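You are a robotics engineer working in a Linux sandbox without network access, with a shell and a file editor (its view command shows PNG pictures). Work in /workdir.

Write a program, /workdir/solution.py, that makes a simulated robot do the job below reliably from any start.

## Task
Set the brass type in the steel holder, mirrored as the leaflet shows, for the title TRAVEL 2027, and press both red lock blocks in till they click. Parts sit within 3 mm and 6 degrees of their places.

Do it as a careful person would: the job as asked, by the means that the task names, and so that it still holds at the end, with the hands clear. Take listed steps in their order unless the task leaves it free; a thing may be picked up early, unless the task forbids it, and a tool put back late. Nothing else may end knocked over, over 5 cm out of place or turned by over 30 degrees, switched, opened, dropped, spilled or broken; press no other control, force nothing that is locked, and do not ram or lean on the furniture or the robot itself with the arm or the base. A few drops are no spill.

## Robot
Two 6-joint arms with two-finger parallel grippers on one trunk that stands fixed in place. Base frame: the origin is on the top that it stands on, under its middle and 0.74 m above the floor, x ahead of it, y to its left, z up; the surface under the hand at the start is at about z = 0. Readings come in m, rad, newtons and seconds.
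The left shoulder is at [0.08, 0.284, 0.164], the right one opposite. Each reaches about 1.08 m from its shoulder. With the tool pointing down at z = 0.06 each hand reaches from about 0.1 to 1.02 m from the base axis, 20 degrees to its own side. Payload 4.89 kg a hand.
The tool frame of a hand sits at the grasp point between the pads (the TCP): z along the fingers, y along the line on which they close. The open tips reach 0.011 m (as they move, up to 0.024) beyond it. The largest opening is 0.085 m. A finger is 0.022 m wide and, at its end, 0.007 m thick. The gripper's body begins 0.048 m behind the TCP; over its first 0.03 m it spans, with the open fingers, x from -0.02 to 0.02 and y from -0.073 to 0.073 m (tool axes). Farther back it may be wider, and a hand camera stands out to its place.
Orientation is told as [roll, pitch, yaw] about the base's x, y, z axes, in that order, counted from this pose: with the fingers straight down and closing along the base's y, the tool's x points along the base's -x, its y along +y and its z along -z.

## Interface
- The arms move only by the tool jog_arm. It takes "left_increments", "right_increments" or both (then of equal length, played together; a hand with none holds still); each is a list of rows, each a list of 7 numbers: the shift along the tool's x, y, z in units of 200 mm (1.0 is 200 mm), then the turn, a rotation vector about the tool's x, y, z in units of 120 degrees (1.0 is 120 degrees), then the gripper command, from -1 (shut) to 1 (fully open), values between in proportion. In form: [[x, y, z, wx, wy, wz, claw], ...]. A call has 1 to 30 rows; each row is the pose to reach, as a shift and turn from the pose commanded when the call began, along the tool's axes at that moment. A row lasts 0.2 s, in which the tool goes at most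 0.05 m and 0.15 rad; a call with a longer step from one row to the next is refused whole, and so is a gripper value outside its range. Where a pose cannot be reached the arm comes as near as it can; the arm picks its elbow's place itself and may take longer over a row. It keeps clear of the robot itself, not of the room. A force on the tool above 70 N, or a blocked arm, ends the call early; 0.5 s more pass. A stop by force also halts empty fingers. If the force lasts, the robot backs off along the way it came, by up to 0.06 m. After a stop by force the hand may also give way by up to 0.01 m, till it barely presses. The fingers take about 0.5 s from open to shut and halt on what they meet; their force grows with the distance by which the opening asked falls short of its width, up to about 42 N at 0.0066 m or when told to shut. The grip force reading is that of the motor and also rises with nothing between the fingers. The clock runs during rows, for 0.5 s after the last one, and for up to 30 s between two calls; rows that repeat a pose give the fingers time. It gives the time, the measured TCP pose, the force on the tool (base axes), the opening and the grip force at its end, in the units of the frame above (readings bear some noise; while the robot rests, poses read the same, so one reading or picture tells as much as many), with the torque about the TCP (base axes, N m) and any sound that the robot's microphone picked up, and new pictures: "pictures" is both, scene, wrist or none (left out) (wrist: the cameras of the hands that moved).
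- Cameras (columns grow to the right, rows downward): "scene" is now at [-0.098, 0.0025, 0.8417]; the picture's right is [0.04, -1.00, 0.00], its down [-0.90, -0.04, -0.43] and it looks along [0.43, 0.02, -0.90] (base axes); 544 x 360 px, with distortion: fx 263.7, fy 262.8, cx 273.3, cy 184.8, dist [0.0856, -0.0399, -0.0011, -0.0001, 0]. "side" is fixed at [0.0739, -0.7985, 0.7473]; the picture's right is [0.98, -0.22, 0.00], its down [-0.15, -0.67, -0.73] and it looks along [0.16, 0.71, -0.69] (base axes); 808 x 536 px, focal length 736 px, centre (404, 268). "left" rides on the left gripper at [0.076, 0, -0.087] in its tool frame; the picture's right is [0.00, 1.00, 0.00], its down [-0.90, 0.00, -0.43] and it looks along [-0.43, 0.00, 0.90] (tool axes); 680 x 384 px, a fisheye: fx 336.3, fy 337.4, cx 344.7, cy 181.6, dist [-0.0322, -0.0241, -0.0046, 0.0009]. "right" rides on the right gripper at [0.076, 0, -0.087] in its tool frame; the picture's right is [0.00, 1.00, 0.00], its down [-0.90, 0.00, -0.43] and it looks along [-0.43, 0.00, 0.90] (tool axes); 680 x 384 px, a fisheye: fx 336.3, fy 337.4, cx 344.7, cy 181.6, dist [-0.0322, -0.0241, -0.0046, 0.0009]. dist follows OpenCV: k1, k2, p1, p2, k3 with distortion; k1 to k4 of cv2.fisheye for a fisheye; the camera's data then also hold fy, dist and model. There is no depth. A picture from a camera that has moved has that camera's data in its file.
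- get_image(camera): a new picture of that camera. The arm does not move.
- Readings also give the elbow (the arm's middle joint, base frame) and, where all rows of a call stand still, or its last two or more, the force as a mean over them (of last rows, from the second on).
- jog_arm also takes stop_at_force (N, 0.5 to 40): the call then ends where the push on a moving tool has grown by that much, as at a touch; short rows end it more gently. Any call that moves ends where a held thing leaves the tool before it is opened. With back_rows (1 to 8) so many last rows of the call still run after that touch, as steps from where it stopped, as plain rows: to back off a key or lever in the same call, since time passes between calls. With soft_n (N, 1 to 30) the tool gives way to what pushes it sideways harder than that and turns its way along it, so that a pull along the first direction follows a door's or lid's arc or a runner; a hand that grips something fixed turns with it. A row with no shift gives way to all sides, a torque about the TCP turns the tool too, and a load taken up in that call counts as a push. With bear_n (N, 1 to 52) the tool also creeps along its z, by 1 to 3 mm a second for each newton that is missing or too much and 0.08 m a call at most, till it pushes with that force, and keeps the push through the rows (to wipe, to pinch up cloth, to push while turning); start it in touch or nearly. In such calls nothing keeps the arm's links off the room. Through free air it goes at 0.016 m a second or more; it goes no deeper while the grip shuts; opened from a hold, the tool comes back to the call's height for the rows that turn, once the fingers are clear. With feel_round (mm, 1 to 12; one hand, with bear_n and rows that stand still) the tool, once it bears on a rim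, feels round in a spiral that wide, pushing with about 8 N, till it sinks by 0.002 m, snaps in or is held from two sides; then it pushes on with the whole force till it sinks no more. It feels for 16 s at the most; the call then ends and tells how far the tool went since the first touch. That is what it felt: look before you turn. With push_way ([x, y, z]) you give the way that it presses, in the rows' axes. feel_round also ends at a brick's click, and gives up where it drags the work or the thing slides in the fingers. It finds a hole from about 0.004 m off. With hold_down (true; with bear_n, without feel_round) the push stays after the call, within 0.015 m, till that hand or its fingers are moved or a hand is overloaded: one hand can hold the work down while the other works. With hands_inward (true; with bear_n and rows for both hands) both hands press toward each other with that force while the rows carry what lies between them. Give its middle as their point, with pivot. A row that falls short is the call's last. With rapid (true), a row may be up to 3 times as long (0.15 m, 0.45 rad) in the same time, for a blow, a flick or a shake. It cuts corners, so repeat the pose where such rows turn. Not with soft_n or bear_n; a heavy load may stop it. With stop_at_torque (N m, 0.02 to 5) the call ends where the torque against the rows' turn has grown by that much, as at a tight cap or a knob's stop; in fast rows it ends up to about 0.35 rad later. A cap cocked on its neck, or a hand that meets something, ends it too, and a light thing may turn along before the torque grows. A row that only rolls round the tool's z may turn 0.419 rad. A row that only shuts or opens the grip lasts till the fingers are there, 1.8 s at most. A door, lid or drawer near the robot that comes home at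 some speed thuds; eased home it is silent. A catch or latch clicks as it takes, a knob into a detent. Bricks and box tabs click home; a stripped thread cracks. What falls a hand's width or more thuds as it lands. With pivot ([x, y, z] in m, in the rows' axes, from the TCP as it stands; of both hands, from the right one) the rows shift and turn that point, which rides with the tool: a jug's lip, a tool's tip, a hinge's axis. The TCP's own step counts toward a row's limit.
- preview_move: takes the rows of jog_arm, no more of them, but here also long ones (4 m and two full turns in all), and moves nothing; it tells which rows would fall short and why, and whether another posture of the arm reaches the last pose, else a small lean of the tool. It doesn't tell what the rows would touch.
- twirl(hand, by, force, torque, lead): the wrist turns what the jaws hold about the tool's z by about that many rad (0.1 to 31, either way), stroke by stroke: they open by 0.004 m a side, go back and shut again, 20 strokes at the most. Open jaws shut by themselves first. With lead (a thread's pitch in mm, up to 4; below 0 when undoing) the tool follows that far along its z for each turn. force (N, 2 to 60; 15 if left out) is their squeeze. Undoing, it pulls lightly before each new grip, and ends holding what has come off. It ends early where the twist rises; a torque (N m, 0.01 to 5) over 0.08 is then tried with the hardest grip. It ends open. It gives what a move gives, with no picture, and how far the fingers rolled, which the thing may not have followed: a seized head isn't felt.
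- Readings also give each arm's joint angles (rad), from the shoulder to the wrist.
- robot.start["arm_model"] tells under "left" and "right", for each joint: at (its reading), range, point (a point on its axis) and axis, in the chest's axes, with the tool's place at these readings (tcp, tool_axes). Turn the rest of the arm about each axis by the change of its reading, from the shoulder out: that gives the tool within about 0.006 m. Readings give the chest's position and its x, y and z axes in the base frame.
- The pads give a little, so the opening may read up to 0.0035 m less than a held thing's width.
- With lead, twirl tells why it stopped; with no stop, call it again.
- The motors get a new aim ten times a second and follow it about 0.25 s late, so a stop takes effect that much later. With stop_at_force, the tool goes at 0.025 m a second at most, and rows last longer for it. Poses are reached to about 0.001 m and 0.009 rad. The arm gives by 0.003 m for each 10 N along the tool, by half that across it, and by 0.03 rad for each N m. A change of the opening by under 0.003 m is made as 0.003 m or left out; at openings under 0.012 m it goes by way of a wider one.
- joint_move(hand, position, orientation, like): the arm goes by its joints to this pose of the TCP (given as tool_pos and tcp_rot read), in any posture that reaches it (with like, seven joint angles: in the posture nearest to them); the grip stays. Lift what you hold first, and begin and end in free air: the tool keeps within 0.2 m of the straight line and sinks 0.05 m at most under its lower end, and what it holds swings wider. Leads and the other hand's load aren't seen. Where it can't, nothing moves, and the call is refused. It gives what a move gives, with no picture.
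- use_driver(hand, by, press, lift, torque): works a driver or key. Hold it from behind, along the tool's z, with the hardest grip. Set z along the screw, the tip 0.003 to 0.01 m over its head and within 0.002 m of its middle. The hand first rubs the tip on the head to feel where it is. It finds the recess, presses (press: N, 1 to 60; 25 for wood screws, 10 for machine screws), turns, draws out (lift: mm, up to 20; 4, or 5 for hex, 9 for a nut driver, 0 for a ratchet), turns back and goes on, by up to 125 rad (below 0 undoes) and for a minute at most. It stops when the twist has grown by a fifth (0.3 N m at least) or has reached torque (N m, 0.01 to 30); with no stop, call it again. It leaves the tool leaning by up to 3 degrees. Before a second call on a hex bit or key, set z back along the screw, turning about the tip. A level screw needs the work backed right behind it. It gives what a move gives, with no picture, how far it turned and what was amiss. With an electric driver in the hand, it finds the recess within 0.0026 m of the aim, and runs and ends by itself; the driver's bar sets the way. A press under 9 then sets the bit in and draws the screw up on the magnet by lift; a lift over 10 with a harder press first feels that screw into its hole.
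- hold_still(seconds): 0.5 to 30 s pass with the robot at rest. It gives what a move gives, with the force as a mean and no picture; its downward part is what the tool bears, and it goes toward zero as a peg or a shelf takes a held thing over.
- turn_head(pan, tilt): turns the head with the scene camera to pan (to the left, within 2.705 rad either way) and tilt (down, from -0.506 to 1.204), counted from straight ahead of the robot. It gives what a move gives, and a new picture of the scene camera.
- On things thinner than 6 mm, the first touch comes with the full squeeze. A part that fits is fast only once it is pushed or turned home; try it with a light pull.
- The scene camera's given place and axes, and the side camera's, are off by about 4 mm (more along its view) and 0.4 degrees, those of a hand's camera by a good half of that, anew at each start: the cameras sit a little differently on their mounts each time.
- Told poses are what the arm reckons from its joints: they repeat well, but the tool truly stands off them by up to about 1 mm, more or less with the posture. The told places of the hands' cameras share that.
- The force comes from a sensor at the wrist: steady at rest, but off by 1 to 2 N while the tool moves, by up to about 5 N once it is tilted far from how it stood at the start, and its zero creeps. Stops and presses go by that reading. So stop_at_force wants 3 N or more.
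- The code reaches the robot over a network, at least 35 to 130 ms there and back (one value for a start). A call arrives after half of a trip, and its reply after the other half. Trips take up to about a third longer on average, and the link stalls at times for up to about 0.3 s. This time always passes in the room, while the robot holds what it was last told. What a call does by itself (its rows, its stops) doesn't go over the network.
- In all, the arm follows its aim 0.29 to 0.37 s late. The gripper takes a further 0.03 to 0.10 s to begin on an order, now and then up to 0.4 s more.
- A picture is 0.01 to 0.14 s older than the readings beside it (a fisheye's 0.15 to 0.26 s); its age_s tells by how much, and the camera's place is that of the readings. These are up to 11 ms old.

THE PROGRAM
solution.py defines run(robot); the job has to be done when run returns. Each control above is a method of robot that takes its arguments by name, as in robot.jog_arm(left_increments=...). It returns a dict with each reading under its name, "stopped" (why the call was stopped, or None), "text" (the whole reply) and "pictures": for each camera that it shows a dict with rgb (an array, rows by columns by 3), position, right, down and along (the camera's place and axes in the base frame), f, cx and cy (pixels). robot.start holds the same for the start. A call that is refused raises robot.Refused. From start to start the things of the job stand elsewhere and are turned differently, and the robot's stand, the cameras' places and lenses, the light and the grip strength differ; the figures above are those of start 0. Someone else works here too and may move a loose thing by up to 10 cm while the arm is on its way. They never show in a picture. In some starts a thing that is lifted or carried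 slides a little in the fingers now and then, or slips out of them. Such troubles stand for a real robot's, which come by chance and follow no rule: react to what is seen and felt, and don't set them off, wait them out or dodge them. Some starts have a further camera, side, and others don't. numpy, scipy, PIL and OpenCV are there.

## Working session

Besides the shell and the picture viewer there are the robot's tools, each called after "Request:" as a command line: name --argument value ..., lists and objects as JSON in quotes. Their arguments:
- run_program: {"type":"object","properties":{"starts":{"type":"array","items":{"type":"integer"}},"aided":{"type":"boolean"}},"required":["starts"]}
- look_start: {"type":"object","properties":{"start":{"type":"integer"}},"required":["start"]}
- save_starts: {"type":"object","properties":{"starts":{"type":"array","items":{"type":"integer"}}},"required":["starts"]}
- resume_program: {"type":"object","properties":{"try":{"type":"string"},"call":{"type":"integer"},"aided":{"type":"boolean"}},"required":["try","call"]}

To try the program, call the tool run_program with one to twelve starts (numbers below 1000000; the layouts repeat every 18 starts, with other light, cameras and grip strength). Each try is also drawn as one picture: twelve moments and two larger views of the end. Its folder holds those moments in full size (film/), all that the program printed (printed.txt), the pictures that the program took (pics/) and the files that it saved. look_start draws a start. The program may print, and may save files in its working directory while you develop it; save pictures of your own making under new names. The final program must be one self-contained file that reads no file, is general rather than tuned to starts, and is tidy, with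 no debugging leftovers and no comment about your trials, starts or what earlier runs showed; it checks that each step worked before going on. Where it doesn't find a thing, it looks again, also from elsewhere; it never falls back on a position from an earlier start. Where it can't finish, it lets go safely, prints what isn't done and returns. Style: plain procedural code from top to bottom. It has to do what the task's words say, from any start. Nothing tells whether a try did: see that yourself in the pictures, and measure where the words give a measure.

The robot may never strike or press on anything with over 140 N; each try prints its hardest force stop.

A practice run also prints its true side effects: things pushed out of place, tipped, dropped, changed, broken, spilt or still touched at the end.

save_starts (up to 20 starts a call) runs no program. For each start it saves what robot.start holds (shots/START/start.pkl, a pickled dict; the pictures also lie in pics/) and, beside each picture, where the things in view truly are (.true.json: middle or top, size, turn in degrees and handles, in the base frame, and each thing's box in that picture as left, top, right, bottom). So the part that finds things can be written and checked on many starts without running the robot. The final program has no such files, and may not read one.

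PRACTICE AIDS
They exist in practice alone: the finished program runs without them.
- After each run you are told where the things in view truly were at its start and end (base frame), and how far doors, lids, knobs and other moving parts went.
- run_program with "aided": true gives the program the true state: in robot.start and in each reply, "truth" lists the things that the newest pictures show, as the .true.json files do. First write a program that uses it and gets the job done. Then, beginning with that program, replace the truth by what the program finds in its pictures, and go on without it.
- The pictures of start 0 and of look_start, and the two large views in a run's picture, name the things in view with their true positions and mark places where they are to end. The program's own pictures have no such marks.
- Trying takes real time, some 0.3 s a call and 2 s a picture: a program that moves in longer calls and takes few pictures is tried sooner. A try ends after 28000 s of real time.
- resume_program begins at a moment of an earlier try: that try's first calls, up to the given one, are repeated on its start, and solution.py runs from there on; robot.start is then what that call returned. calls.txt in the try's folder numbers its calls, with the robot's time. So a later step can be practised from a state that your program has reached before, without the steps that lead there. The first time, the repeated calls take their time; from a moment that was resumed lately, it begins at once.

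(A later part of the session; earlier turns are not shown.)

Request:
run_program --starts '[3,4,5,6,7,9,10,11,2,13]' --aided true

```text
start 3: the program ran to its end; ended at 759 s after 413 calls; force stops 0; side effects: none; picture: runs/026_start3/film.png
truly, at the start (base frame, m): steel type holder middle [0.184, 0.005, 0.015], turned -5.0 degrees; letter t type middle [0.148, 0.363, 0.012], turned 64.0 degrees; letter r type middle [0.221, -0.278, 0.02], turned -90.0 degrees; letter a type middle [0.154, 0.259, 0.02], turned -78.0 degrees; letter v type middle [0.221, -0.174, 0.02], turned -90.0 degrees; letter e type middle [0.209, 0.368, 0.012], turned -116.0 degrees; letter l type middle [0.159, -0.226, 0.02], turned -90.0 degrees; diamond type middle [0.221, -0.226, 0.02], turned -90.0 degrees; figure two type middle [0.127, 0.149, 0.012], turned 96.0 degrees; figure nought type middle [0.215, 0.272, 0.02], turned -78.0 degrees; figure two type middle [0.221, -0.122, 0.02], turned -90.0 degrees; figure seven type middle [0.159, -0.174, 0.02], turned -90.0 degrees; diamond type middle [0.236, 0.17, 0.02], turned -78.0 degrees; red lock block middle [0.143, 0.31, 0.021], turned -78.0 degrees; red lock block middle [0.218, -0.324, 0.013], turned -16.0 degrees; type leaflet middle [0.429, 0.053, 0.133], turned -92.0 degrees
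truly, at the end (base frame, m): steel type holder middle [0.184, 0.005, 0.015], turned -5.0 degrees; letter t type middle [0.24, -0.003, 0.03], turned -5.0 degrees; letter r type middle [0.222, -0.001, 0.03], turned -5.0 degrees; letter a type middle [0.205, 0.001, 0.03], turned -5.0 degrees; letter v type middle [0.187, 0.002, 0.03], turned -5.0 degrees; letter e type middle [0.169, 0.004, 0.03], turned -5.0 degrees; letter l type middle [0.151, 0.005, 0.03], turned -5.0 degrees; diamond type middle [0.237, -0.046, 0.03], turned -5.0 degrees; figure two type middle [0.219, -0.044, 0.03], turned -5.0 degrees; figure nought type middle [0.201, -0.043, 0.03], turned -5.0 degrees; figure two type middle [0.183, -0.042, 0.03], turned -5.0 degrees; figure seven type middle [0.165, -0.04, 0.03], turned -5.0 degrees; diamond type middle [0.147, -0.039, 0.03], turned -5.0 degrees; red lock block middle [0.126, -0.037, 0.031], turned 175.0 degrees; red lock block middle [0.129, 0.007, 0.031], turned 176.0 degrees
759 real 943.873129606247

start 4: the program ran to its end; ended at 1090 s after 883 calls; force stops 0; side effects: none; picture: runs/026_start4/film.png
truly, at the start (base frame, m): steel type holder middle [0.182, 0.022, 0.015], turned -83.0 degrees; letter t type middle [0.221, 0.214, 0.02], turned -90.0 degrees; letter r type middle [0.159, -0.279, 0.02], turned -91.0 degrees; letter a type middle [0.159, 0.266, 0.02], turned -90.0 degrees; letter v type middle [0.221, -0.174, 0.02], turned -90.0 degrees; letter e type middle [0.157, 0.36, 0.012], turned 18.0 degrees; letter l type middle [0.159, -0.226, 0.02], turned -90.0 degrees; diamond type middle [0.221, -0.226, 0.02], turned -90.0 degrees; figure two type middle [0.121, 0.268, 0.012], turned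 -164.0 degrees; figure nought type middle [0.221, 0.266, 0.02], turned -90.0 degrees; figure two type middle [0.221, -0.122, 0.02], turned -90.0 degrees; figure seven type middle [0.258, -0.242, 0.012], turned -179.0 degrees; diamond type middle [0.221, 0.162, 0.02], turned -90.0 degrees; red lock block middle [0.259, 0.363, 0.013], turned -166.0 degrees; red lock block middle [0.193, -0.318, 0.013], turned -177.0 degrees; type leaflet middle [0.426, 0.01, 0.133], turned -100.0 degrees
truly, at the end (base frame, m): steel type holder middle [0.182, 0.022, 0.015], turned -83.0 degrees; letter t type middle [0.186, -0.035, 0.03], turned -83.0 degrees; letter r type middle [0.184, -0.017, 0.03], turned -83.0 degrees; letter a type middle [0.182, 0.001, 0.03], turned -83.0 degrees; letter v type middle [0.179, 0.019, 0.03], turned -83.0 degrees; letter e type middle [0.178, 0.037, 0.03], turned -83.0 degrees; letter l type middle [0.175, 0.055, 0.03], turned -83.0 degrees; diamond type middle [0.132, 0.049, 0.03], turned -83.0 degrees; figure two type middle [0.136, 0.014, 0.03], turned -83.0 degrees; figure nought type middle [0.138, -0.004, 0.03], turned -83.0 degrees; figure two type middle [0.14, -0.022, 0.03], turned -83.0 degrees; figure seven type middle [0.134, 0.031, 0.03], turned -83.0 degrees; diamond type middle [0.142, -0.04, 0.03], turned -83.0 degrees; red lock block middle [0.129, 0.071, 0.031], turned -83.0 degrees; red lock block middle [0.173, 0.076, 0.031], turned -83.0 degrees
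315 Hitch with the E: the fingers met something beside the E.
346 Hitch with the E: the fingers did not close on the E as they should.
372 Hitch with the E: the fingers met something beside the E.
404 Hitch with the E: the fingers met something beside the E.
438 Hitch with the E: a part slipped out of the fingers.
1090 real 1387.8473949432373

start 5: the program ran to its end; ended at 901 s after 479 calls; force stops 0; side effects: none; picture: runs/026_start5/film.png
truly, at the start (base frame, m): steel type holder middle [0.156, 0.034, 0.015], turned 95.0 degrees; letter t type middle [0.232, 0.36, 0.012], turned -145.0 degrees; letter r type middle [0.221, -0.278, 0.02], turned -90.0 degrees; letter a type middle [0.159, 0.266, 0.02], turned -90.0 degrees; letter v type middle [0.221, -0.174, 0.02], turned -90.0 degrees; letter e type middle [0.165, 0.36, 0.012], turned 57.0 degrees; letter l type middle [0.121, -0.299, 0.012], turned 7.0 degrees; diamond type middle [0.221, -0.226, 0.02], turned -90.0 degrees; figure two type middle [0.258, 0.276, 0.012], turned 172.0 degrees; figure nought type middle [0.257, 0.213, 0.012], turned -2.0 degrees; figure two type middle [0.166, -0.329, 0.012], turned -105.0 degrees; figure seven type middle [0.159, -0.174, 0.02], turned -90.0 degrees; diamond type middle [0.221, 0.162, 0.02], turned -90.0 degrees; red lock block middle [0.159, 0.318, 0.021], turned -90.0 degrees; red lock block middle [0.159, -0.278, 0.021], turned -90.0 degrees; type leaflet middle [0.433, 0.095, 0.133], turned -95.0 degrees
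truly, at the end (base frame, m): steel type holder middle [0.156, 0.034, 0.015], turned 95.0 degrees; letter t type middle [0.155, 0.091, 0.03], turned 95.0 degrees; letter r type middle [0.156, 0.073, 0.03], turned 95.0 degrees; letter a type middle [0.158, 0.055, 0.03], turned 95.0 degrees; letter v type middle [0.159, 0.037, 0.03], turned 95.0 degrees; letter e type middle [0.161, 0.019, 0.03], turned 95.0 degrees; letter l type middle [0.162, 0.001, 0.03], turned 95.0 degrees; diamond type middle [0.198, 0.095, 0.03], turned -85.0 degrees; figure two type middle [0.203, 0.041, 0.03], turned 95.0 degrees; figure nought type middle [0.201, 0.059, 0.03], turned -85.0 degrees; figure two type middle [0.199, 0.077, 0.03], turned 95.0 degrees; figure seven type middle [0.204, 0.023, 0.03], turned 95.0 degrees; diamond type middle [0.205, 0.005, 0.03], turned -85.0 degrees; red lock block middle [0.207, -0.016, 0.031], turned -85.0 degrees; red lock block middle [0.164, -0.02, 0.031], turned -85.0 degrees
323 Hitch with the E: the fingers met something beside the E.
901 real 1094.5757219791412

start 6: the program ran to its end; ended at 1175 s after 604 calls; force stops 0; side effects: none; picture: runs/026_start6/film.png
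truly, at the start (base frame, m): steel type holder middle [0.192, 0.066, 0.015], turned -90.0 degrees; letter t type middle [0.221, 0.264, 0.02], turned -90.0 degrees; letter r type middle [0.229, -0.225, 0.02], turned -88.0 degrees; letter a type middle [0.159, 0.316, 0.02], turned -90.0 degrees; letter v type middle [0.225, -0.121, 0.02], turned -88.0 degrees; letter e type middle [0.221, 0.368, 0.02], turned -90.0 degrees; letter l type middle [0.131, -0.271, 0.012], turned -44.0 degrees; diamond type middle [0.227, -0.173, 0.02], turned -88.0 degrees; figure two type middle [0.171, 0.409, 0.012], turned -109.0 degrees; figure nought type middle [0.221, 0.316, 0.02], turned -90.0 degrees; figure two type middle [0.224, -0.069, 0.02], turned -88.0 degrees; figure seven type middle [0.214, -0.28, 0.009], turned 145.0 degrees; diamond type middle [0.102, 0.192, 0.009], turned -176.0 degrees; red lock block middle [0.236, 0.412, 0.013], turned 62.0 degrees; red lock block middle [0.167, -0.227, 0.021], turned -88.0 degrees; type leaflet middle [0.434, 0.087, 0.133], turned -73.0 degrees
truly, at the end (base frame, m): steel type holder middle [0.192, 0.066, 0.015], turned -90.0 degrees; letter t type middle [0.189, 0.009, 0.03], turned -90.0 degrees; letter r type middle [0.189, 0.027, 0.03], turned -90.0 degrees; letter a type middle [0.189, 0.045, 0.03], turned -90.0 degrees; letter v type middle [0.189, 0.063, 0.03], turned -90.0 degrees; letter e type middle [0.189, 0.081, 0.03], turned -90.0 degrees; letter l type middle [0.19, 0.099, 0.03], turned -90.0 degrees; diamond type middle [0.146, 0.099, 0.03], turned -90.0 degrees; figure two type middle [0.145, 0.063, 0.03], turned -90.0 degrees; figure nought type middle [0.145, 0.045, 0.03], turned -90.0 degrees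; figure two type middle [0.145, 0.027, 0.03], turned -90.0 degrees; figure seven type middle [0.145, 0.081, 0.03], turned -90.0 degrees; diamond type middle [0.145, 0.009, 0.03], turned -90.0 degrees; red lock block middle [0.146, 0.121, 0.031], turned 90.0 degrees; red lock block middle [0.19, 0.12, 0.031], turned -91.0 degrees
773 Hitch with the 2: the fingers met something beside the 2.
1175 real 1362.7014002799988

start 7: the program ran to its end; ended at 959 s after 776 calls; force stops 0; side effects: none; picture: runs/026_start7/film.png
truly, at the start (base frame, m): steel type holder middle [0.197, 0.015, 0.015], turned -102.0 degrees; letter t type middle [0.221, 0.214, 0.02], turned -90.0 degrees; letter r type middle [0.174, -0.324, 0.012], turned 15.0 degrees; letter a type middle [0.121, 0.248, 0.012], turned -19.0 degrees; letter v type middle [0.221, -0.174, 0.02], turned -90.0 degrees; letter e type middle [0.256, 0.369, 0.012], turned 17.0 degrees; letter l type middle [0.159, -0.226, 0.02], turned -90.0 degrees; diamond type middle [0.221, -0.226, 0.02], turned -90.0 degrees; figure two type middle [0.159, 0.214, 0.02], turned -90.0 degrees; figure nought type middle [0.216, 0.36, 0.012], turned 132.0 degrees; figure two type middle [0.221, -0.122, 0.02], turned -90.0 degrees; figure seven type middle [0.241, -0.325, 0.012], turned 12.0 degrees; diamond type middle [0.257, 0.242, 0.012], turned 177.0 degrees; red lock block middle [0.148, 0.365, 0.013], turned 126.0 degrees; red lock block middle [0.159, -0.278, 0.021], turned -90.0 degrees; type leaflet middle [0.432, 0.02, 0.133], turned -100.0 degrees
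truly, at the end (base frame, m): steel type holder middle [0.197, 0.015, 0.015], turned -102.0 degrees; letter t type middle [0.183, -0.04, 0.03], turned -102.0 degrees; letter r type middle [0.186, -0.022, 0.03], turned -102.0 degrees; letter a type middle [0.19, -0.005, 0.03], turned -102.0 degrees; letter v type middle [0.194, 0.013, 0.03], turned -102.0 degrees; letter e type middle [0.198, 0.031, 0.03], turned -102.0 degrees; letter l type middle [0.201, 0.048, 0.03], turned -102.0 degrees; diamond type middle [0.158, 0.057, 0.03], turned -102.0 degrees; figure two type middle [0.151, 0.022, 0.03], turned -102.0 degrees; figure nought type middle [0.147, 0.005, 0.03], turned 78.0 degrees; figure two type middle [0.143, -0.013, 0.03], turned -102.0 degrees; figure seven type middle [0.154, 0.04, 0.03], turned -102.0 degrees; diamond type middle [0.139, -0.031, 0.03], turned 78.0 degrees; red lock block middle [0.163, 0.078, 0.031], turned 78.0 degrees; red lock block middle [0.206, 0.069, 0.031], turned -103.0 degrees
646 Hitch with the lock: the fingers met something beside the lock.
678 Hitch with the lock: the fingers met something beside the lock.
714 Hitch with the lock: the fingers met something beside the lock.
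755 Hitch with the lock: the fingers met something beside the lock.
793 Hitch with the lock: the fingers met something beside the lock.
959 real 1236.3660678863525

start 9: the program ran to its end; ended at 938 s after 524 calls; force stops 0; side effects: none; picture: runs/026_start9/film.png
truly, at the start (base frame, m): steel type holder middle [0.229, 0.012, 0.015], turned -88.0 degrees; letter t type middle [0.221, 0.214, 0.02], turned -90.0 degrees; letter r type middle [0.13, -0.33, 0.012], turned -49.0 degrees; letter a type middle [0.159, 0.266, 0.02], turned -90.0 degrees; letter v type middle [0.221, -0.174, 0.02], turned -90.0 degrees; letter e type middle [0.151, 0.368, 0.012], turned -6.0 degrees; letter l type middle [0.159, -0.226, 0.02], turned -90.0 degrees; diamond type middle [0.221, -0.226, 0.02], turned -90.0 degrees; figure two type middle [0.159, 0.214, 0.02], turned -90.0 degrees; figure nought type middle [0.224, 0.36, 0.012], turned 49.0 degrees; figure two type middle [0.1, -0.138, 0.009], turned 2.0 degrees; figure seven type middle [0.159, -0.174, 0.02], turned -90.0 degrees; diamond type middle [0.221, 0.162, 0.02], turned -90.0 degrees; red lock block middle [0.159, 0.318, 0.021], turned -90.0 degrees; red lock block middle [0.159, -0.278, 0.021], turned -90.0 degrees; type leaflet middle [0.438, -0.011, 0.133], turned -93.0 degrees
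truly, at the end (base frame, m): steel type holder middle [0.229, 0.012, 0.015], turned -88.0 degrees; letter t type middle [0.228, -0.045, 0.03], turned -88.0 degrees; letter r type middle [0.228, -0.027, 0.03], turned -88.0 degrees; letter a type middle [0.227, -0.009, 0.03], turned -88.0 degrees; letter v type middle [0.226, 0.009, 0.03], turned -88.0 degrees; letter e type middle [0.226, 0.027, 0.03], turned -88.0 degrees; letter l type middle [0.225, 0.045, 0.03], turned -88.0 degrees; diamond type middle [0.184, -0.047, 0.03], turned -88.0 degrees; figure two type middle [0.182, 0.007, 0.03], turned -88.0 degrees; figure nought type middle [0.183, -0.011, 0.03], turned 92.0 degrees; figure two type middle [0.184, -0.029, 0.03], turned -88.0 degrees; figure seven type middle [0.182, 0.025, 0.03], turned -88.0 degrees; diamond type middle [0.181, 0.043, 0.03], turned -88.0 degrees; red lock block middle [0.18, 0.065, 0.031], turned 92.0 degrees; red lock block middle [0.224, 0.066, 0.031], turned -88.0 degrees
938 real 1131.3121695518494

start 10: the program ran to its end; ended at 866 s after 473 calls; force stops 0; side effects: none; picture: runs/026_start10/film.png
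truly, at the start (base frame, m): steel type holder middle [0.202, -0.068, 0.015], turned 82.0 degrees; letter t type middle [0.221, 0.114, 0.02], turned -90.0 degrees; letter r type middle [0.169, -0.426, 0.012], turned -64.0 degrees; letter a type middle [0.159, 0.166, 0.02], turned -90.0 degrees; letter v type middle [0.121, -0.292, 0.012], turned 13.0 degrees; letter e type middle [0.221, 0.218, 0.02], turned -90.0 degrees; letter l type middle [0.159, -0.326, 0.02], turned -90.0 degrees; diamond type middle [0.263, -0.305, 0.012], turned 23.0 degrees; figure two type middle [0.221, 0.264, 0.012], turned 2.0 degrees; figure nought type middle [0.221, 0.166, 0.02], turned -90.0 degrees; figure two type middle [0.221, -0.222, 0.02], turned -90.0 degrees; figure seven type middle [0.259, -0.225, 0.012], turned 166.0 degrees; diamond type middle [0.156, 0.268, 0.012], turned -118.0 degrees; red lock block middle [0.159, 0.218, 0.021], turned -90.0 degrees; red lock block middle [0.256, -0.415, 0.013], turned -34.0 degrees; type leaflet middle [0.422, -0.126, 0.133], turned -97.0 degrees
truly, at the end (base frame, m): steel type holder middle [0.202, -0.068, 0.015], turned 82.0 degrees; letter t type middle [0.213, -0.012, 0.03], turned 82.0 degrees; letter r type middle [0.211, -0.03, 0.03], turned 82.0 degrees; letter a type middle [0.208, -0.048, 0.03], turned 82.0 degrees; letter v type middle [0.206, -0.066, 0.03], turned 82.0 degrees; letter e type middle [0.203, -0.084, 0.03], turned 82.0 degrees; letter l type middle [0.2, -0.101, 0.03], turned 82.0 degrees; diamond type middle [0.257, -0.019, 0.03], turned -98.0 degrees; figure two type middle [0.249, -0.072, 0.03], turned 82.0 degrees; figure nought type middle [0.252, -0.054, 0.03], turned -98.0 degrees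; figure two type middle [0.254, -0.037, 0.03], turned 82.0 degrees; figure seven type middle [0.246, -0.09, 0.03], turned 82.0 degrees; diamond type middle [0.244, -0.108, 0.03], turned -98.0 degrees; red lock block middle [0.241, -0.129, 0.031], turned -98.0 degrees; red lock block middle [0.197, -0.123, 0.031], turned -98.0 degrees
866 real 1066.5856308937073

start 11: the program ran to its end; ended at 987 s after 515 calls; force stops 0; side effects: none; picture: runs/026_start11/film.png
truly, at the start (base frame, m): steel type holder middle [0.192, 0.024, 0.015], turned -90.0 degrees; letter t type middle [0.221, 0.214, 0.02], turned -90.0 degrees; letter r type middle [0.221, -0.278, 0.02], turned -90.0 degrees; letter a type middle [0.159, 0.266, 0.02], turned -90.0 degrees; letter v type middle [0.221, -0.174, 0.02], turned -90.0 degrees; letter e type middle [0.158, 0.375, 0.009], turned -91.0 degrees; letter l type middle [0.143, -0.322, 0.012], turned 30.0 degrees; diamond type middle [0.221, -0.226, 0.02], turned -90.0 degrees; figure two type middle [0.159, 0.214, 0.02], turned -90.0 degrees; figure nought type middle [0.221, 0.266, 0.02], turned -90.0 degrees; figure two type middle [0.256, -0.138, 0.012], turned 4.0 degrees; figure seven type middle [0.159, -0.174, 0.02], turned -90.0 degrees; diamond type middle [0.221, 0.162, 0.02], turned -90.0 degrees; red lock block middle [0.205, 0.366, 0.013], turned 131.0 degrees; red lock block middle [0.241, -0.328, 0.013], turned -82.0 degrees; type leaflet middle [0.441, 0.009, 0.133], turned -72.0 degrees
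truly, at the end (base frame, m): steel type holder middle [0.192, 0.024, 0.015], turned -90.0 degrees; letter t type middle [0.189, -0.033, 0.03], turned -90.0 degrees; letter r type middle [0.189, -0.014, 0.03], turned -90.0 degrees; letter a type middle [0.189, 0.004, 0.03], turned -90.0 degrees; letter v type middle [0.189, 0.022, 0.03], turned -90.0 degrees; letter e type middle [0.189, 0.04, 0.03], turned -90.0 degrees; letter l type middle [0.189, 0.058, 0.03], turned -90.0 degrees; diamond type middle [0.145, -0.032, 0.03], turned -90.0 degrees; figure two type middle [0.145, -0.014, 0.03], turned -90.0 degrees; figure nought type middle [0.145, 0.004, 0.03], turned -90.0 degrees; figure two type middle [0.145, 0.022, 0.03], turned -90.0 degrees; figure seven type middle [0.145, 0.04, 0.03], turned -90.0 degrees; diamond type middle [0.145, 0.058, 0.03], turned -90.0 degrees; red lock block middle [0.189, 0.079, 0.031], turned 90.0 degrees; red lock block middle [0.145, 0.079, 0.031], turned -90.0 degrees
505 Hitch with the L: the fingers met something beside the L.
532 Hitch with the L: the fingers did not close on the L as they should.
987 real 1205.1609551906586

start 2: the program ran to its end; ended at 865 s after 450 calls; force stops 0; side effects: none; picture: runs/026_start2/film.png
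truly, at the start (base frame, m): steel type holder middle [0.216, 0.028, 0.015], turned -80.0 degrees; letter t type middle [0.221, 0.214, 0.02], turned -90.0 degrees; letter r type middle [0.195, -0.329, 0.012], turned -161.0 degrees; letter a type middle [0.159, 0.266, 0.02], turned -90.0 degrees; letter v type middle [0.221, -0.165, 0.02], turned -84.0 degrees; letter e type middle [0.232, 0.367, 0.012], turned 118.0 degrees; letter l type middle [0.166, -0.224, 0.02], turned -84.0 degrees; diamond type middle [0.135, -0.33, 0.012], turned -139.0 degrees; figure two type middle [0.189, 0.362, 0.012], turned -46.0 degrees; figure nought type middle [0.259, 0.214, 0.012], turned 20.0 degrees; figure two type middle [0.216, -0.113, 0.02], turned -84.0 degrees; figure seven type middle [0.16, -0.172, 0.02], turned -84.0 degrees; diamond type middle [0.221, 0.162, 0.02], turned -90.0 degrees; red lock block middle [0.121, 0.26, 0.013], turned 177.0 degrees; red lock block middle [0.171, -0.275, 0.021], turned -84.0 degrees; type leaflet middle [0.436, 0.004, 0.133], turned -89.0 degrees
truly, at the end (base frame, m): steel type holder middle [0.216, 0.028, 0.015], turned -80.0 degrees; letter t type middle [0.223, -0.029, 0.03], turned -80.0 degrees; letter r type middle [0.22, -0.011, 0.03], turned -80.0 degrees; letter a type middle [0.217, 0.007, 0.03], turned -80.0 degrees; letter v type middle [0.213, 0.025, 0.03], turned -80.0 degrees; letter e type middle [0.21, 0.042, 0.03], turned -80.0 degrees; letter l type middle [0.207, 0.06, 0.03], turned -80.0 degrees; diamond type middle [0.164, 0.052, 0.03], turned -79.0 degrees; figure two type middle [0.17, 0.017, 0.03], turned -80.0 degrees; figure nought type middle [0.173, -0.001, 0.03], turned -80.0 degrees;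 figure two type middle [0.177, -0.019, 0.03], turned -80.0 degrees; figure seven type middle [0.167, 0.034, 0.03], turned -80.0 degrees; diamond type middle [0.18, -0.036, 0.03], turned -80.0 degrees; red lock block middle [0.16, 0.073, 0.031], turned -80.0 degrees; red lock block middle [0.203, 0.081, 0.031], turned -79.0 degrees
271 Hitch with the E: the fingers did not close on the E as they should.
865 real 1036.1522583961487

start 13: the program ran to its end; ended at 1325 s after 781 calls; force stops 0; side effects: none; picture: runs/026_start13/film.png
truly, at the start (base frame, m): steel type holder middle [0.185, -0.081, 0.015], turned -20.0 degrees; letter t type middle [0.276, 0.137, 0.009], turned -175.0 degrees; letter r type middle [0.174, -0.417, 0.012], turned 77.0 degrees; letter a type middle [0.159, 0.166, 0.02], turned -90.0 degrees; letter v type middle [0.221, -0.274, 0.02], turned -90.0 degrees; letter e type middle [0.221, 0.218, 0.02], turned -90.0 degrees; letter l type middle [0.241, -0.429, 0.012], turned -60.0 degrees; diamond type middle [0.221, -0.326, 0.02], turned -90.0 degrees; figure two type middle [0.159, 0.114, 0.02], turned -90.0 degrees; figure nought type middle [0.185, 0.256, 0.012], turned 73.0 degrees; figure two type middle [0.221, -0.222, 0.02], turned -90.0 degrees; figure seven type middle [0.159, -0.274, 0.02], turned -90.0 degrees; diamond type middle [0.221, 0.062, 0.02], turned -90.0 degrees; red lock block middle [0.25, 0.26, 0.013], turned -69.0 degrees; red lock block middle [0.159, -0.378, 0.021], turned -90.0 degrees; teal t-shirt middle [0.433, -0.68, 0.03], its own corners (two of the hem, then the upper outer ends) [[0.356, -0.659, 0.002], [0.422, -0.709, 0.005], [0.421, -0.766, 0.001], [0.378,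 -0.591, 0.001]], the middle of its top edge [0.532, -0.705, 0.009], 18% lying open
truly, at the end (base frame, m): steel type holder middle [0.185, -0.081, 0.015], turned -20.0 degrees; letter t type middle [0.238, -0.103, 0.03], turned -20.0 degrees; letter r type middle [0.174, -0.417, 0.012], turned 77.0 degrees; letter a type middle [0.159, 0.166, 0.02], turned -90.0 degrees; letter v type middle [0.221, -0.274, 0.02], turned -90.0 degrees; letter e type middle [0.221, 0.218, 0.02], turned -90.0 degrees; letter l type middle [0.241, -0.429, 0.012], turned -60.0 degrees; diamond type middle [0.221, -0.326, 0.02], turned -90.0 degrees; figure two type middle [0.159, 0.114, 0.02], turned -90.0 degrees; figure nought type middle [0.185, 0.256, 0.012], turned 73.0 degrees; figure two type middle [0.221, -0.222, 0.02], turned -90.0 degrees; figure seven type middle [0.159, -0.274, 0.02], turned -90.0 degrees; diamond type middle [0.221, 0.062, 0.02], turned -90.0 degrees; red lock block middle [0.25, 0.26, 0.013], turned -69.0 degrees; red lock block middle [0.159, -0.378, 0.021], turned -90.0 degrees
162 Hitch with the T: a part slipped out of the fingers.
224 Hitch with the T: a part slipped out of the fingers.
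565 Hitch with the R: the fingers met something beside the R.
591 Hitch with the R: the fingers met something beside the R.
620 Hitch with the R: the fingers met something beside the R.
654 Hitch with the R: the fingers met something beside the R.
686 Hitch with the R: the fingers met something beside the R.
719 Hitch with the R: the fingers met something beside the R.
756 Hitch with the R: the fingers met something beside the R.
1325 Not done: the R is not set.
1325 Not done: the A is not set.
1325 Not done: the V is not set.
1325 Not done: the E is not set.
1325 Not done: the L is not set.
1325 Not done: the lock is not set.
1325 Not done: the diamond is not set.
1325 Not done: the 2 is not set.
1325 Not done: the 0 is not set.
1325 Not done: the 2 is not set.
1325 Not done: the 7 is not set.
1325 Not done: the diamond is not set.
1325 Not done: the lock is not set.
1325 real 1647.81005692482
```

```bash
cd /workdir; for s in 4 5 6 7 11 13 2; do echo "=== $s"; grep -B5 -A1 "^Hitch" runs/026_start$s/trace.txt | grep -vE "move_aside|^--|fit_holder" | cut -c1-230; done
```

```text
=== 4
 302.1   stock 4 views [E[157.  360.4  11.5] y17.8 up[0. 0. 1.] s0.96] gone []
 302.1 l pick(E[157.  360.4  11.5] y17.8 up[0. 0. 1.] s0.96, 5.3715, 0.7679, 0.0000)
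 311.4 l   refit(view, E[157.  360.4  11.5] y17.8 up[0. 0. 1.] s0.96) -> E[157.2 360.1  11.5] y18.1 up[0. 0. 1.] s0.97
 315.3 l   touch([167.5 347.   30.3]) -> 0.0085
Hitch with the E: the fingers met something beside the E.
 325.9   stock 4 views [E[157.3 360.4  11.5] y17.9 up[0. 0. 1.] s0.96] gone []
 325.9 l pick(E[157.3 360.4  11.5] y17.9 up[0. 0. 1.] s0.96, 6.0720, 0.6283, 0.0000)
 339.6 l   refit(view, E[157.3 360.4  11.5] y17.9 up[0. 0. 1.] s0.96) -> E[157.1 360.4  11.5] y17.7 up[0. 0. 1.] s0.98
 343.6 l   touch([170.9 357.4  32.4]) -> 0.0058
Hitch with the E: the fingers did not close on the E as they should.
 357.8   stock 4 views [E[148.  367.   11.5] y26.8 up[0. 0. 1.] s0.96] gone []
 357.8 l pick(E[148.  367.   11.5] y26.8 up[0. 0. 1.] s0.96, 5.7029, 0.6283, 0.0000)
 368.2 l   refit(view, E[148.  367.   11.5] y26.8 up[0. 0. 1.] s0.96) -> E[147.9 366.4  11.5] y26.8 up[0. 0. 1.] s0.97
 372.2 l   touch([159.7 358.6  32.4]) -> 0.0073
Hitch with the E: the fingers met something beside the E.
 380.6   stock 4 views [E[147.9 366.6  11.5] y27.0 up[0. 0. 1.] s0.96] gone []
 380.6 l pick(E[147.9 366.6  11.5] y27.0 up[0. 0. 1.] s0.96, 5.3584, 0.9076, 0.0040)
 400.3 l   refit(view, E[147.9 366.6  11.5] y27.0 up[0. 0. 1.] s0.96) -> E[148.  366.5  11.5] y27.0 up[0. 0. 1.] s0.96
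 404.0 l   touch([161.8 348.2  27.8]) -> 0.0113
Hitch with the E: the fingers met something beside the E.
 415.5   stock 4 views [E[147.9 366.8  11.5] y26.9 up[0. 0. 1.] s0.95] gone []
 415.5 l pick(E[147.9 366.8  11.5] y26.9 up[0. 0. 1.] s0.95, 5.7062, 0.6283, 0.0000)
 430.6 l   refit(view, E[147.9 366.8  11.5] y26.9 up[0. 0. 1.] s0.95) -> E[148.  366.8  11.5] y26.8 up[0. 0. 1.] s0.96
 434.5 l   touch([159.8 359.1  32.4]) -> 0.0066
 437.9     jog {} [174.8 349.4  81.3] w 0.0 stopped in row 3 (left hand): the held thing left the tool; the commanded pose is now the measured one []
Hitch with the E: a part slipped out of the fingers.
 447.2   stock 4 views [brass[159.5 382.2   9. ] y45.4 up[-1.  0.  0.] s0.55?] gone []
=== 5
 316.6   stock 4 views [E[165.3 359.7  11.5] y57.6 up[0. 0. 1.] s0.96] gone []
 316.6 l pick(E[165.3 359.7  11.5] y57.6 up[0. 0. 1.] s0.96, 5.7173, 0.6283, 0.0000)
 319.1 l   refit(view, E[165.3 359.7  11.5] y57.6 up[0. 0. 1.] s0.96) -> E[165.3 359.6  11.5] y57.5 up[0. 0. 1.] s0.97
 322.9 l   touch([177.2 352.1  32.4]) -> 0.0076
Hitch with the E: the fingers met something beside the E.
 331.2   stock 4 views [E[165.3 359.5  11.5] y57.7 up[0. 0. 1.] s0.95] gone []
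=== 6
 766.3   stock 4 views [2[171.5 409.4  11.5] y-108.6 up[0. 0. 1.] s0.93] gone []
 766.3 l pick(2[171.5 409.4  11.5] y-108.6 up[0. 0. 1.] s0.93, -0.3248, 0.6283, 0.0000)
 768.8 l   refit(view, 2[171.5 409.4  11.5] y-108.6 up[0. 0. 1.] s0.93) -> 2[171.9 409.   11.5] y-108.9 up[0. 0. 1.] s0.93
 772.8 l   touch([185.3 404.5  32.4]) -> 0.0073
Hitch with the 2: the fingers met something beside the 2.
 781.2   stock 4 views [2[171.5 409.4  11.5] y-109.1 up[0. 0. 1.] s0.93, lock[236.2 412.5  13. ] y61.7 up[-0.  0.  1.] s0.68?] gone []
=== 7
 635.9 l turn_up(lock[146.9 365.4  17.9] y-143.6 up[-0.  -0.2  1. ] s0.57)
 635.9 l pick(lock[146.9 365.4  17.9] y-143.6 up[-0.  -0.2  1. ] s0.57, -0.9355, 0.7679, 0.0080)
 641.9 l   refit(view, lock[146.9 365.4  17.9] y-143.6 up[-0.  -0.2  1. ] s0.57) -> lock[147.4 364.8  17.9] y-145.0 up[-0.  -0.2  1. ] s0.57
 645.7 l   touch([160.8 345.6  28.8]) -> 0.0102
Hitch with the lock: the fingers met something beside the lock.
 656.3   stock 4 views [lock[147.7 364.7  13. ] y126.6 up[-0. -0.  1.] s0.54?] gone []
 668.0 l turn_up(lock[146.8 365.5  17.6] y-144.9 up[-0.  -0.2  1. ] s0.58)
 668.0 l pick(lock[146.8 365.5  17.6] y-144.9 up[-0.  -0.2  1. ] s0.58, -0.6097, 0.7679, 0.0000)
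 673.8 l   refit(view, lock[146.8 365.5  17.6] y-144.9 up[-0.  -0.2  1. ] s0.58) -> lock[147.  365.5  17.6] y-143.0 up[-0.  -0.2  1. ] s0.63
 677.6 l   touch([160.  357.   28.5]) -> 0.0096
Hitch with the lock: the fingers met something beside the lock.
 686.0   stock 4 views [lock[147.  364.9  13. ] y125.1 up[-0.  0.  1.] s0.55?] gone []
 699.4 l turn_up(lock[147.7 365.   15.1] y127.2 up[ 0.1 -0.1  1. ] s0.57)
 699.4 l pick(lock[147.7 365.   15.1] y127.2 up[ 0.1 -0.1  1. ] s0.57, -0.2295, 0.6283, 0.0000)
 710.0 l   refit(view, lock[147.7 365.   15.1] y127.2 up[ 0.1 -0.1  1. ] s0.57) -> lock[147.6 364.5  15.1] y126.6 up[ 0.1 -0.1  1. ] s0.68
 713.9 l   touch([161.2 361.2  28.1]) -> 0.0117
Hitch with the lock: the fingers met something beside the lock.
 724.5   stock 4 views [lock[148.5 360.4  17.1] y-177.4 up[-0.   0.5  0.8] s0.51?] gone []
 738.0 l turn_up(lock[146.8 365.4  17.8] y-143.2 up[-0.1 -0.2  1. ] s0.57)
 738.0 l pick(lock[146.8 365.4  17.8] y-143.2 up[-0.1 -0.2  1. ] s0.57, -0.9290, 0.9076, 0.0040)
 751.4 l   refit(view, lock[146.8 365.4  17.8] y-143.2 up[-0.1 -0.2  1. ] s0.57) -> lock[147.4 365.4  17.8] y-141.0 up[-0.1 -0.2  1. ] s0.56
 755.0 l   touch([161.  348.7  26.2]) -> 0.0123
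Hitch with the lock: the fingers met something beside the lock.
 765.6   stock 4 views [lock[147.5 365.3  13. ] y125.8 up[ 0. -0.  1.] s0.52?] gone []
 778.9 l turn_up(lock[146.8 365.2  17.9] y-144.6 up[-0.  -0.2  1. ] s0.57)
 778.9 l pick(lock[146.8 365.2  17.9] y-144.6 up[-0.  -0.2  1. ] s0.57, -0.6044, 0.6283, 0.0000)
 789.1 l   refit(view, lock[146.8 365.2  17.9] y-144.6 up[-0.  -0.2  1. ] s0.57) -> lock[146.8 365.4  17.9] y-144.1 up[-0.  -0.2  1. ] s0.59
 793.0 l   touch([157.5 358.1  31. ]) -> 0.0078
Hitch with the lock: the fingers met something beside the lock.
 801.1   stock 4 views [lock[148.  360.6  16.7] y-179.5 up[-0.1  0.5  0.8] s0.50?] gone []
=== 11
 495.5   stock 4 views [L[ 143.3 -322.1   11.5] y30.6 up[0. 0. 1.] s0.99] gone []
 495.5 r pick(L[ 143.3 -322.1   11.5] y30.6 up[0. 0. 1.] s0.99, 0.5348, 0.6283, 0.0000)
 500.6 r   refit(view, L[ 143.3 -322.1   11.5] y30.6 up[0. 0. 1.] s0.99) -> L[ 143.7 -322.2   11.5] y30.4 up[0. 0. 1.] s0.99
 504.7 r   touch([ 155.9 -315.1   32.4]) -> 0.0072
Hitch with the L: the fingers met something beside the L.
 516.6   stock 4 views [L[ 143.4 -322.2   11.5] y30.6 up[0. 0. 1.] s0.97] gone []
 516.6 r pick(L[ 143.4 -322.2   11.5] y30.6 up[0. 0. 1.] s0.97, 0.8830, 0.6283, 0.0000)
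 525.6 r   refit(view, L[ 143.4 -322.2   11.5] y30.6 up[0. 0. 1.] s0.97) -> L[ 143.5 -321.9   11.5] y30.8 up[0. 0. 1.] s0.96
 529.7 r   touch([ 152.4 -311.    32.4]) -> 0.0062
Hitch with the L: the fingers did not close on the L as they should.
 542.3   stock 4 views [L[ 140.5 -336.1   11.5] y17.3 up[0. 0. 1.] s0.98] gone []
=== 13
 143.6 r turn_up(brass[ 70.4 144.8   9. ] y-5.0 up[ 1. -0. -0.] s0.56)
 143.6 r pick(brass[ 70.4 144.8   9. ] y-5.0 up[ 1. -0. -0.] s0.56, -0.0880, 0.8727)
 155.8 r   refit(view, brass[ 70.4 144.8   9. ] y-5.0 up[ 1. -0. -0.] s0.56) -> brass[ 70.7 144.2   9. ] y-6.7 up[ 1. -0. -0.] s0.70
 159.8 r   touch([ 88.9 142.1  25.9]) -> 0.0000
 162.4     jog {} [ 89.2 142.2  97. ] w 0.0 stopped in row 5 (right hand): the held thing left the tool; the commanded pose is now the measured one []
Hitch with the T: a part slipped out of the fingers.
 185.6   stock 4 views [brass[ 81.6 144.9   9. ] y1.5 up[ 1.  0. -0.] s0.57?] gone []
 209.6 r turn_up(brass[ 81.4 144.6   9. ] y1.8 up[1. 0. 0.] s0.55)
 209.6 r pick(brass[ 81.4 144.6   9. ] y1.8 up[1. 0. 0.] s0.55, 0.0307, 0.8727)
 217.1 r   refit(view, brass[ 81.4 144.6   9. ] y1.8 up[1. 0. 0.] s0.55) -> brass[ 81.8 144.2   9. ] y1.6 up[1. 0. 0.] s0.72
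 221.2 r   touch([100.2 144.7  25.9]) -> 0.0000
 224.1     jog {} [100.  144.3  96.9] w 0.0 stopped in row 5 (right hand): the held thing left the tool; the commanded pose is now the measured one []
Hitch with the T: a part slipped out of the fingers.
 247.4   stock 4 views [brass[ 95.1 177.8   6.7] y24.1 up[ 1.  0. -0.] s0.64?] gone []
 555.5   stock 4 views [R[ 174.7 -417.1   11.5] y77.0 up[0. 0. 1.] s0.97] gone []
 555.5 r pick(R[ 174.7 -417.1   11.5] y77.0 up[0. 0. 1.] s0.97, 6.0565, 0.7679, 0.0000)
 561.1 r   refit(view, R[ 174.7 -417.1   11.5] y77.0 up[0. 0. 1.] s0.97) -> R[ 174.9 -417.3   11.5] y77.1 up[0. 0. 1.] s0.98
 565.1 r   touch([ 191.1 -421.    30.3]) -> 0.0092
Hitch with the R: the fingers met something beside the R.
 577.4   stock 4 views [R[ 174.8 -417.4   11.5] y76.8 up[0. 0. 1.] s0.97, lock[ 160. -379.   21.] y90.2 up[ 0. -0.  1.] s0.65?] gone ['L']
 577.4 r pick(R[ 174.8 -417.4   11.5] y76.8 up[0. 0. 1.] s0.97, 6.4027, 0.6283, 0.0000)
 586.9 r   refit(view, R[ 174.8 -417.4   11.5] y76.8 up[0. 0. 1.] s0.97) -> R[ 174.9 -417.5   11.5] y77.0 up[0. 0. 1.] s0.98
 591.0 r   touch([ 188.9 -415.7   32.4]) -> 0.0075
Hitch with the R: the fingers met something beside the R.
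 600.1   stock 4 views [R[ 174.6 -417.2   11.5] y77.1 up[0. 0. 1.] s0.97] gone []
 600.1 r pick(R[ 174.6 -417.2   11.5] y77.1 up[0. 0. 1.] s0.97, 6.7558, 0.6283, 0.0000)
 615.9 r   refit(view, R[ 174.6 -417.2   11.5] y77.1 up[0. 0. 1.] s0.97) -> R[ 175.1 -416.8   11.5] y77.2 up[0. 0. 1.] s0.98
 620.0 r   touch([ 187.6 -410.4   32.4]) -> 0.0071
Hitch with the R: the fingers met something beside the R.
 632.4   stock 4 views [R[ 174.7 -417.3   11.5] y77.2 up[0. 0. 1.] s0.97] gone []
 632.4 r pick(R[ 174.7 -417.3   11.5] y77.2 up[0. 0. 1.] s0.97, 6.0606, 0.7679, 0.0000)
 649.5 r   refit(view, R[ 174.7 -417.3   11.5] y77.2 up[0. 0. 1.] s0.97) -> R[ 174.7 -417.5   11.5] y77.0 up[0. 0. 1.] s0.98
 653.5 r   touch([ 190.9 -421.2   30.3]) -> 0.0096
Hitch with the R: the fingers met something beside the R.
 666.4   stock 4 views [R[ 174.8 -417.3   11.5] y76.9 up[0. 0. 1.] s0.97, L[ 241.3 -428.7   15.4] y-60.2 up[0. 0. 1.] s0.96?] gone []
 666.4 r pick(R[ 174.8 -417.3   11.5] y76.9 up[0. 0. 1.] s0.97, 6.4032, 0.6283, 0.0000)
 681.7 r   refit(view, R[ 174.8 -417.3   11.5] y76.9 up[0. 0. 1.] s0.97) -> R[ 174.8 -417.3   11.5] y77.2 up[0. 0. 1.] s0.98
 685.8 r   touch([ 188.8 -415.6   32.4]) -> 0.0073
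Hitch with the R: the fingers met something beside the R.
 695.1   stock 4 views [R[ 174.6 -417.1   11.5] y77.1 up[0. 0. 1.] s0.97, L[ 241.7 -429.1   11.5] y-60.0 up[0. 0. 1.] s0.99?] gone []
 695.1 r pick(R[ 174.6 -417.1   11.5] y77.1 up[0. 0. 1.] s0.97, 6.7560, 0.6283, 0.0000)
 715.0 r   refit(view, R[ 174.6 -417.1   11.5] y77.1 up[0. 0. 1.] s0.97) -> R[ 174.8 -417.2   11.5] y77.2 up[0. 0. 1.] s0.98
 719.0 r   touch([ 187.3 -410.8   32.4]) -> 0.0072
Hitch with the R: the fingers met something beside the R.
 731.3   stock 4 views [R[ 174.8 -417.    11.5] y77.2 up[0. 0. 1.] s0.96] gone []
 731.3 r pick(R[ 174.8 -417.    11.5] y77.2 up[0. 0. 1.] s0.96, 6.4087, 0.9076, 0.0080)
 752.4 r   refit(view, R[ 174.8 -417.    11.5] y77.2 up[0. 0. 1.] s0.96) -> R[ 174.8 -417.2   11.5] y77.1 up[0. 0. 1.] s0.97
 755.8 r   touch([ 201.5 -413.9   27.8]) -> 0.0199
Hitch with the R: the fingers met something beside the R.
 768.5   stock 4 views [R[ 174.7 -417.3   11.5] y76.9 up[0. 0. 1.] s0.97, V[ 221.4 -274.6   23.5] y-89.6 up[0. 0. 1.] s0.97?] gone []
=== 2
 257.8 r   refit(view, V[213.   24.6  29.5] y-79.8 up[0. 0. 1.] s0.00) -> V[213.1  25.   29.5] y-79.5 up[0. 0. 1.] s0.98
 259.3 r pick(E[231.8 366.3  11.5] y117.6 up[0. 0. 1.] s0.94, 5.1933, 0, 0.0030)
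 266.5 r   refit(view, E[231.8 366.3  11.5] y117.6 up[0. 0. 1.] s0.94) -> E[231.3 367.   11.5] y118.0 up[0. 0. 1.] s0.99
 270.3 r   touch([232.7 364.3  37. ]) -> 0.0000
Hitch with the E: the fingers did not close on the E as they should.
 289.9   stock 4 views [E[307.9 374.6  11.5] y115.6 up[0. 0. 1.] s0.95] gone []
```

```bash
cd /workdir && cat dev/jg.py; cd dev; python3 jg.py 026_start13 555 570; python3 jg.py 026_start7 638 650;  python3 jg.py 026_start4 305 318
```

```text
import pickle,numpy as np,sys
np.set_printoptions(suppress=True,linewidth=220)
J=pickle.load(open(f'/workdir/runs/{sys.argv[1]}/jogs.pkl','rb')); a,b=float(sys.argv[2]),float(sys.argv[3])
for j in J:
    if a<j[0]<b: print(round(j[0],1),j[1][0],(j[2][:3]*1000).round(0),np.degrees(j[2][3:]).round(0),'->',(j[3]*1000).round(1),np.degrees(j[4]).round(0),'w',j[5],j[6],list(j[7].values()),str(j[8])[:70] if j[8] else '')
555.5 r [ 219. -345.   97.] [ 7. -4. 30.] -> [ 218.5 -346.    98.2] [ 0. 30.  7.] w 0.0604 [ 0.  -0.1  0.2] ['wrist'] 
561.1 r [ 204. -424.   80.] [-13.  10.  43.] -> [ 203.8 -422.8   80. ] [ -0.  44. -13.] w 0.0251 [-0.9 -1.4  0.5] ['wrist'] 
562.6 r [ 204. -424.   64.] [-13.  10.  43.] -> [ 203.7 -423.9   64.1] [  0.  44. -13.] w 0.0251 [-0.5 -0.3 -0.2] [] 
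565.1 r [ 191. -421.   30.] [-13.  10.  43.] -> [ 197.4 -423.3   36.7] [  0.  44. -13.] w 0.0251 [-2.1 -1.3  0.4] [4] stopped in row 9 (right hand): the force on the tool changed by as muc
567.1 r [ 210. -425.   97.] [-13.  10.  43.] -> [ 210.5 -425.7   97.4] [  0.  44. -13.] w 0.0251 [-0.9 -0.6 -0.5] [] 
641.9 l [168. 336.  79.] [-54.  35.  26.] -> [169.3 336.2  78.2] [ -1.  44. -54.] w 0.0325 [ 1.1  1.1 -0.9] ['wrist'] 
643.3 l [168. 335.  64.] [-55.  36.  25.] -> [168.9 334.8  64.2] [  0.  44. -55.] w 0.0325 [ 0.8  1.3 -0.7] [] 
645.7 l [161. 346.  29.] [-55.  36.  25.] -> [164.6 339.7  36.2] [ -0.  44. -55.] w 0.0325 [0.  2.7 0.5] [4] stopped in row 9 (left hand): the force on the tool changed by as much
647.5 l [172. 329.  97.] [-55.  36.  25.] -> [171.9 328.5  97.4] [ -0.  44. -55.] w 0.0325 [ 0.6  1.3 -1.7] [] 
311.4 l [175. 337.  80.] [-52.  35.  27.] -> [175.8 337.1  81. ] [ -0.  44. -52.] w 0.0324 [ 1.5  0.6 -0.4] ['wrist'] 
312.8 l [176. 337.  64.] [-52.  35.  27.] -> [175.7 337.2  64. ] [ -0.  44. -52.] w 0.0324 [ 1.7  0.7 -0.4] [] 
315.3 l [168. 347.  30.] [-52.  35.  27.] -> [171.1 342.1  36.2] [ -0.  44. -52.] w 0.0324 [1.3 1.5 0.9] [4] stopped in row 9 (left hand): the force on the tool changed by as much
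317.1 l [179. 332.  97.] [-52.  35.  27.] -> [179.2 331.8  97.2] [ -0.  44. -52.] w 0.0324 [ 1.7  0.7 -1.1] [] 
```

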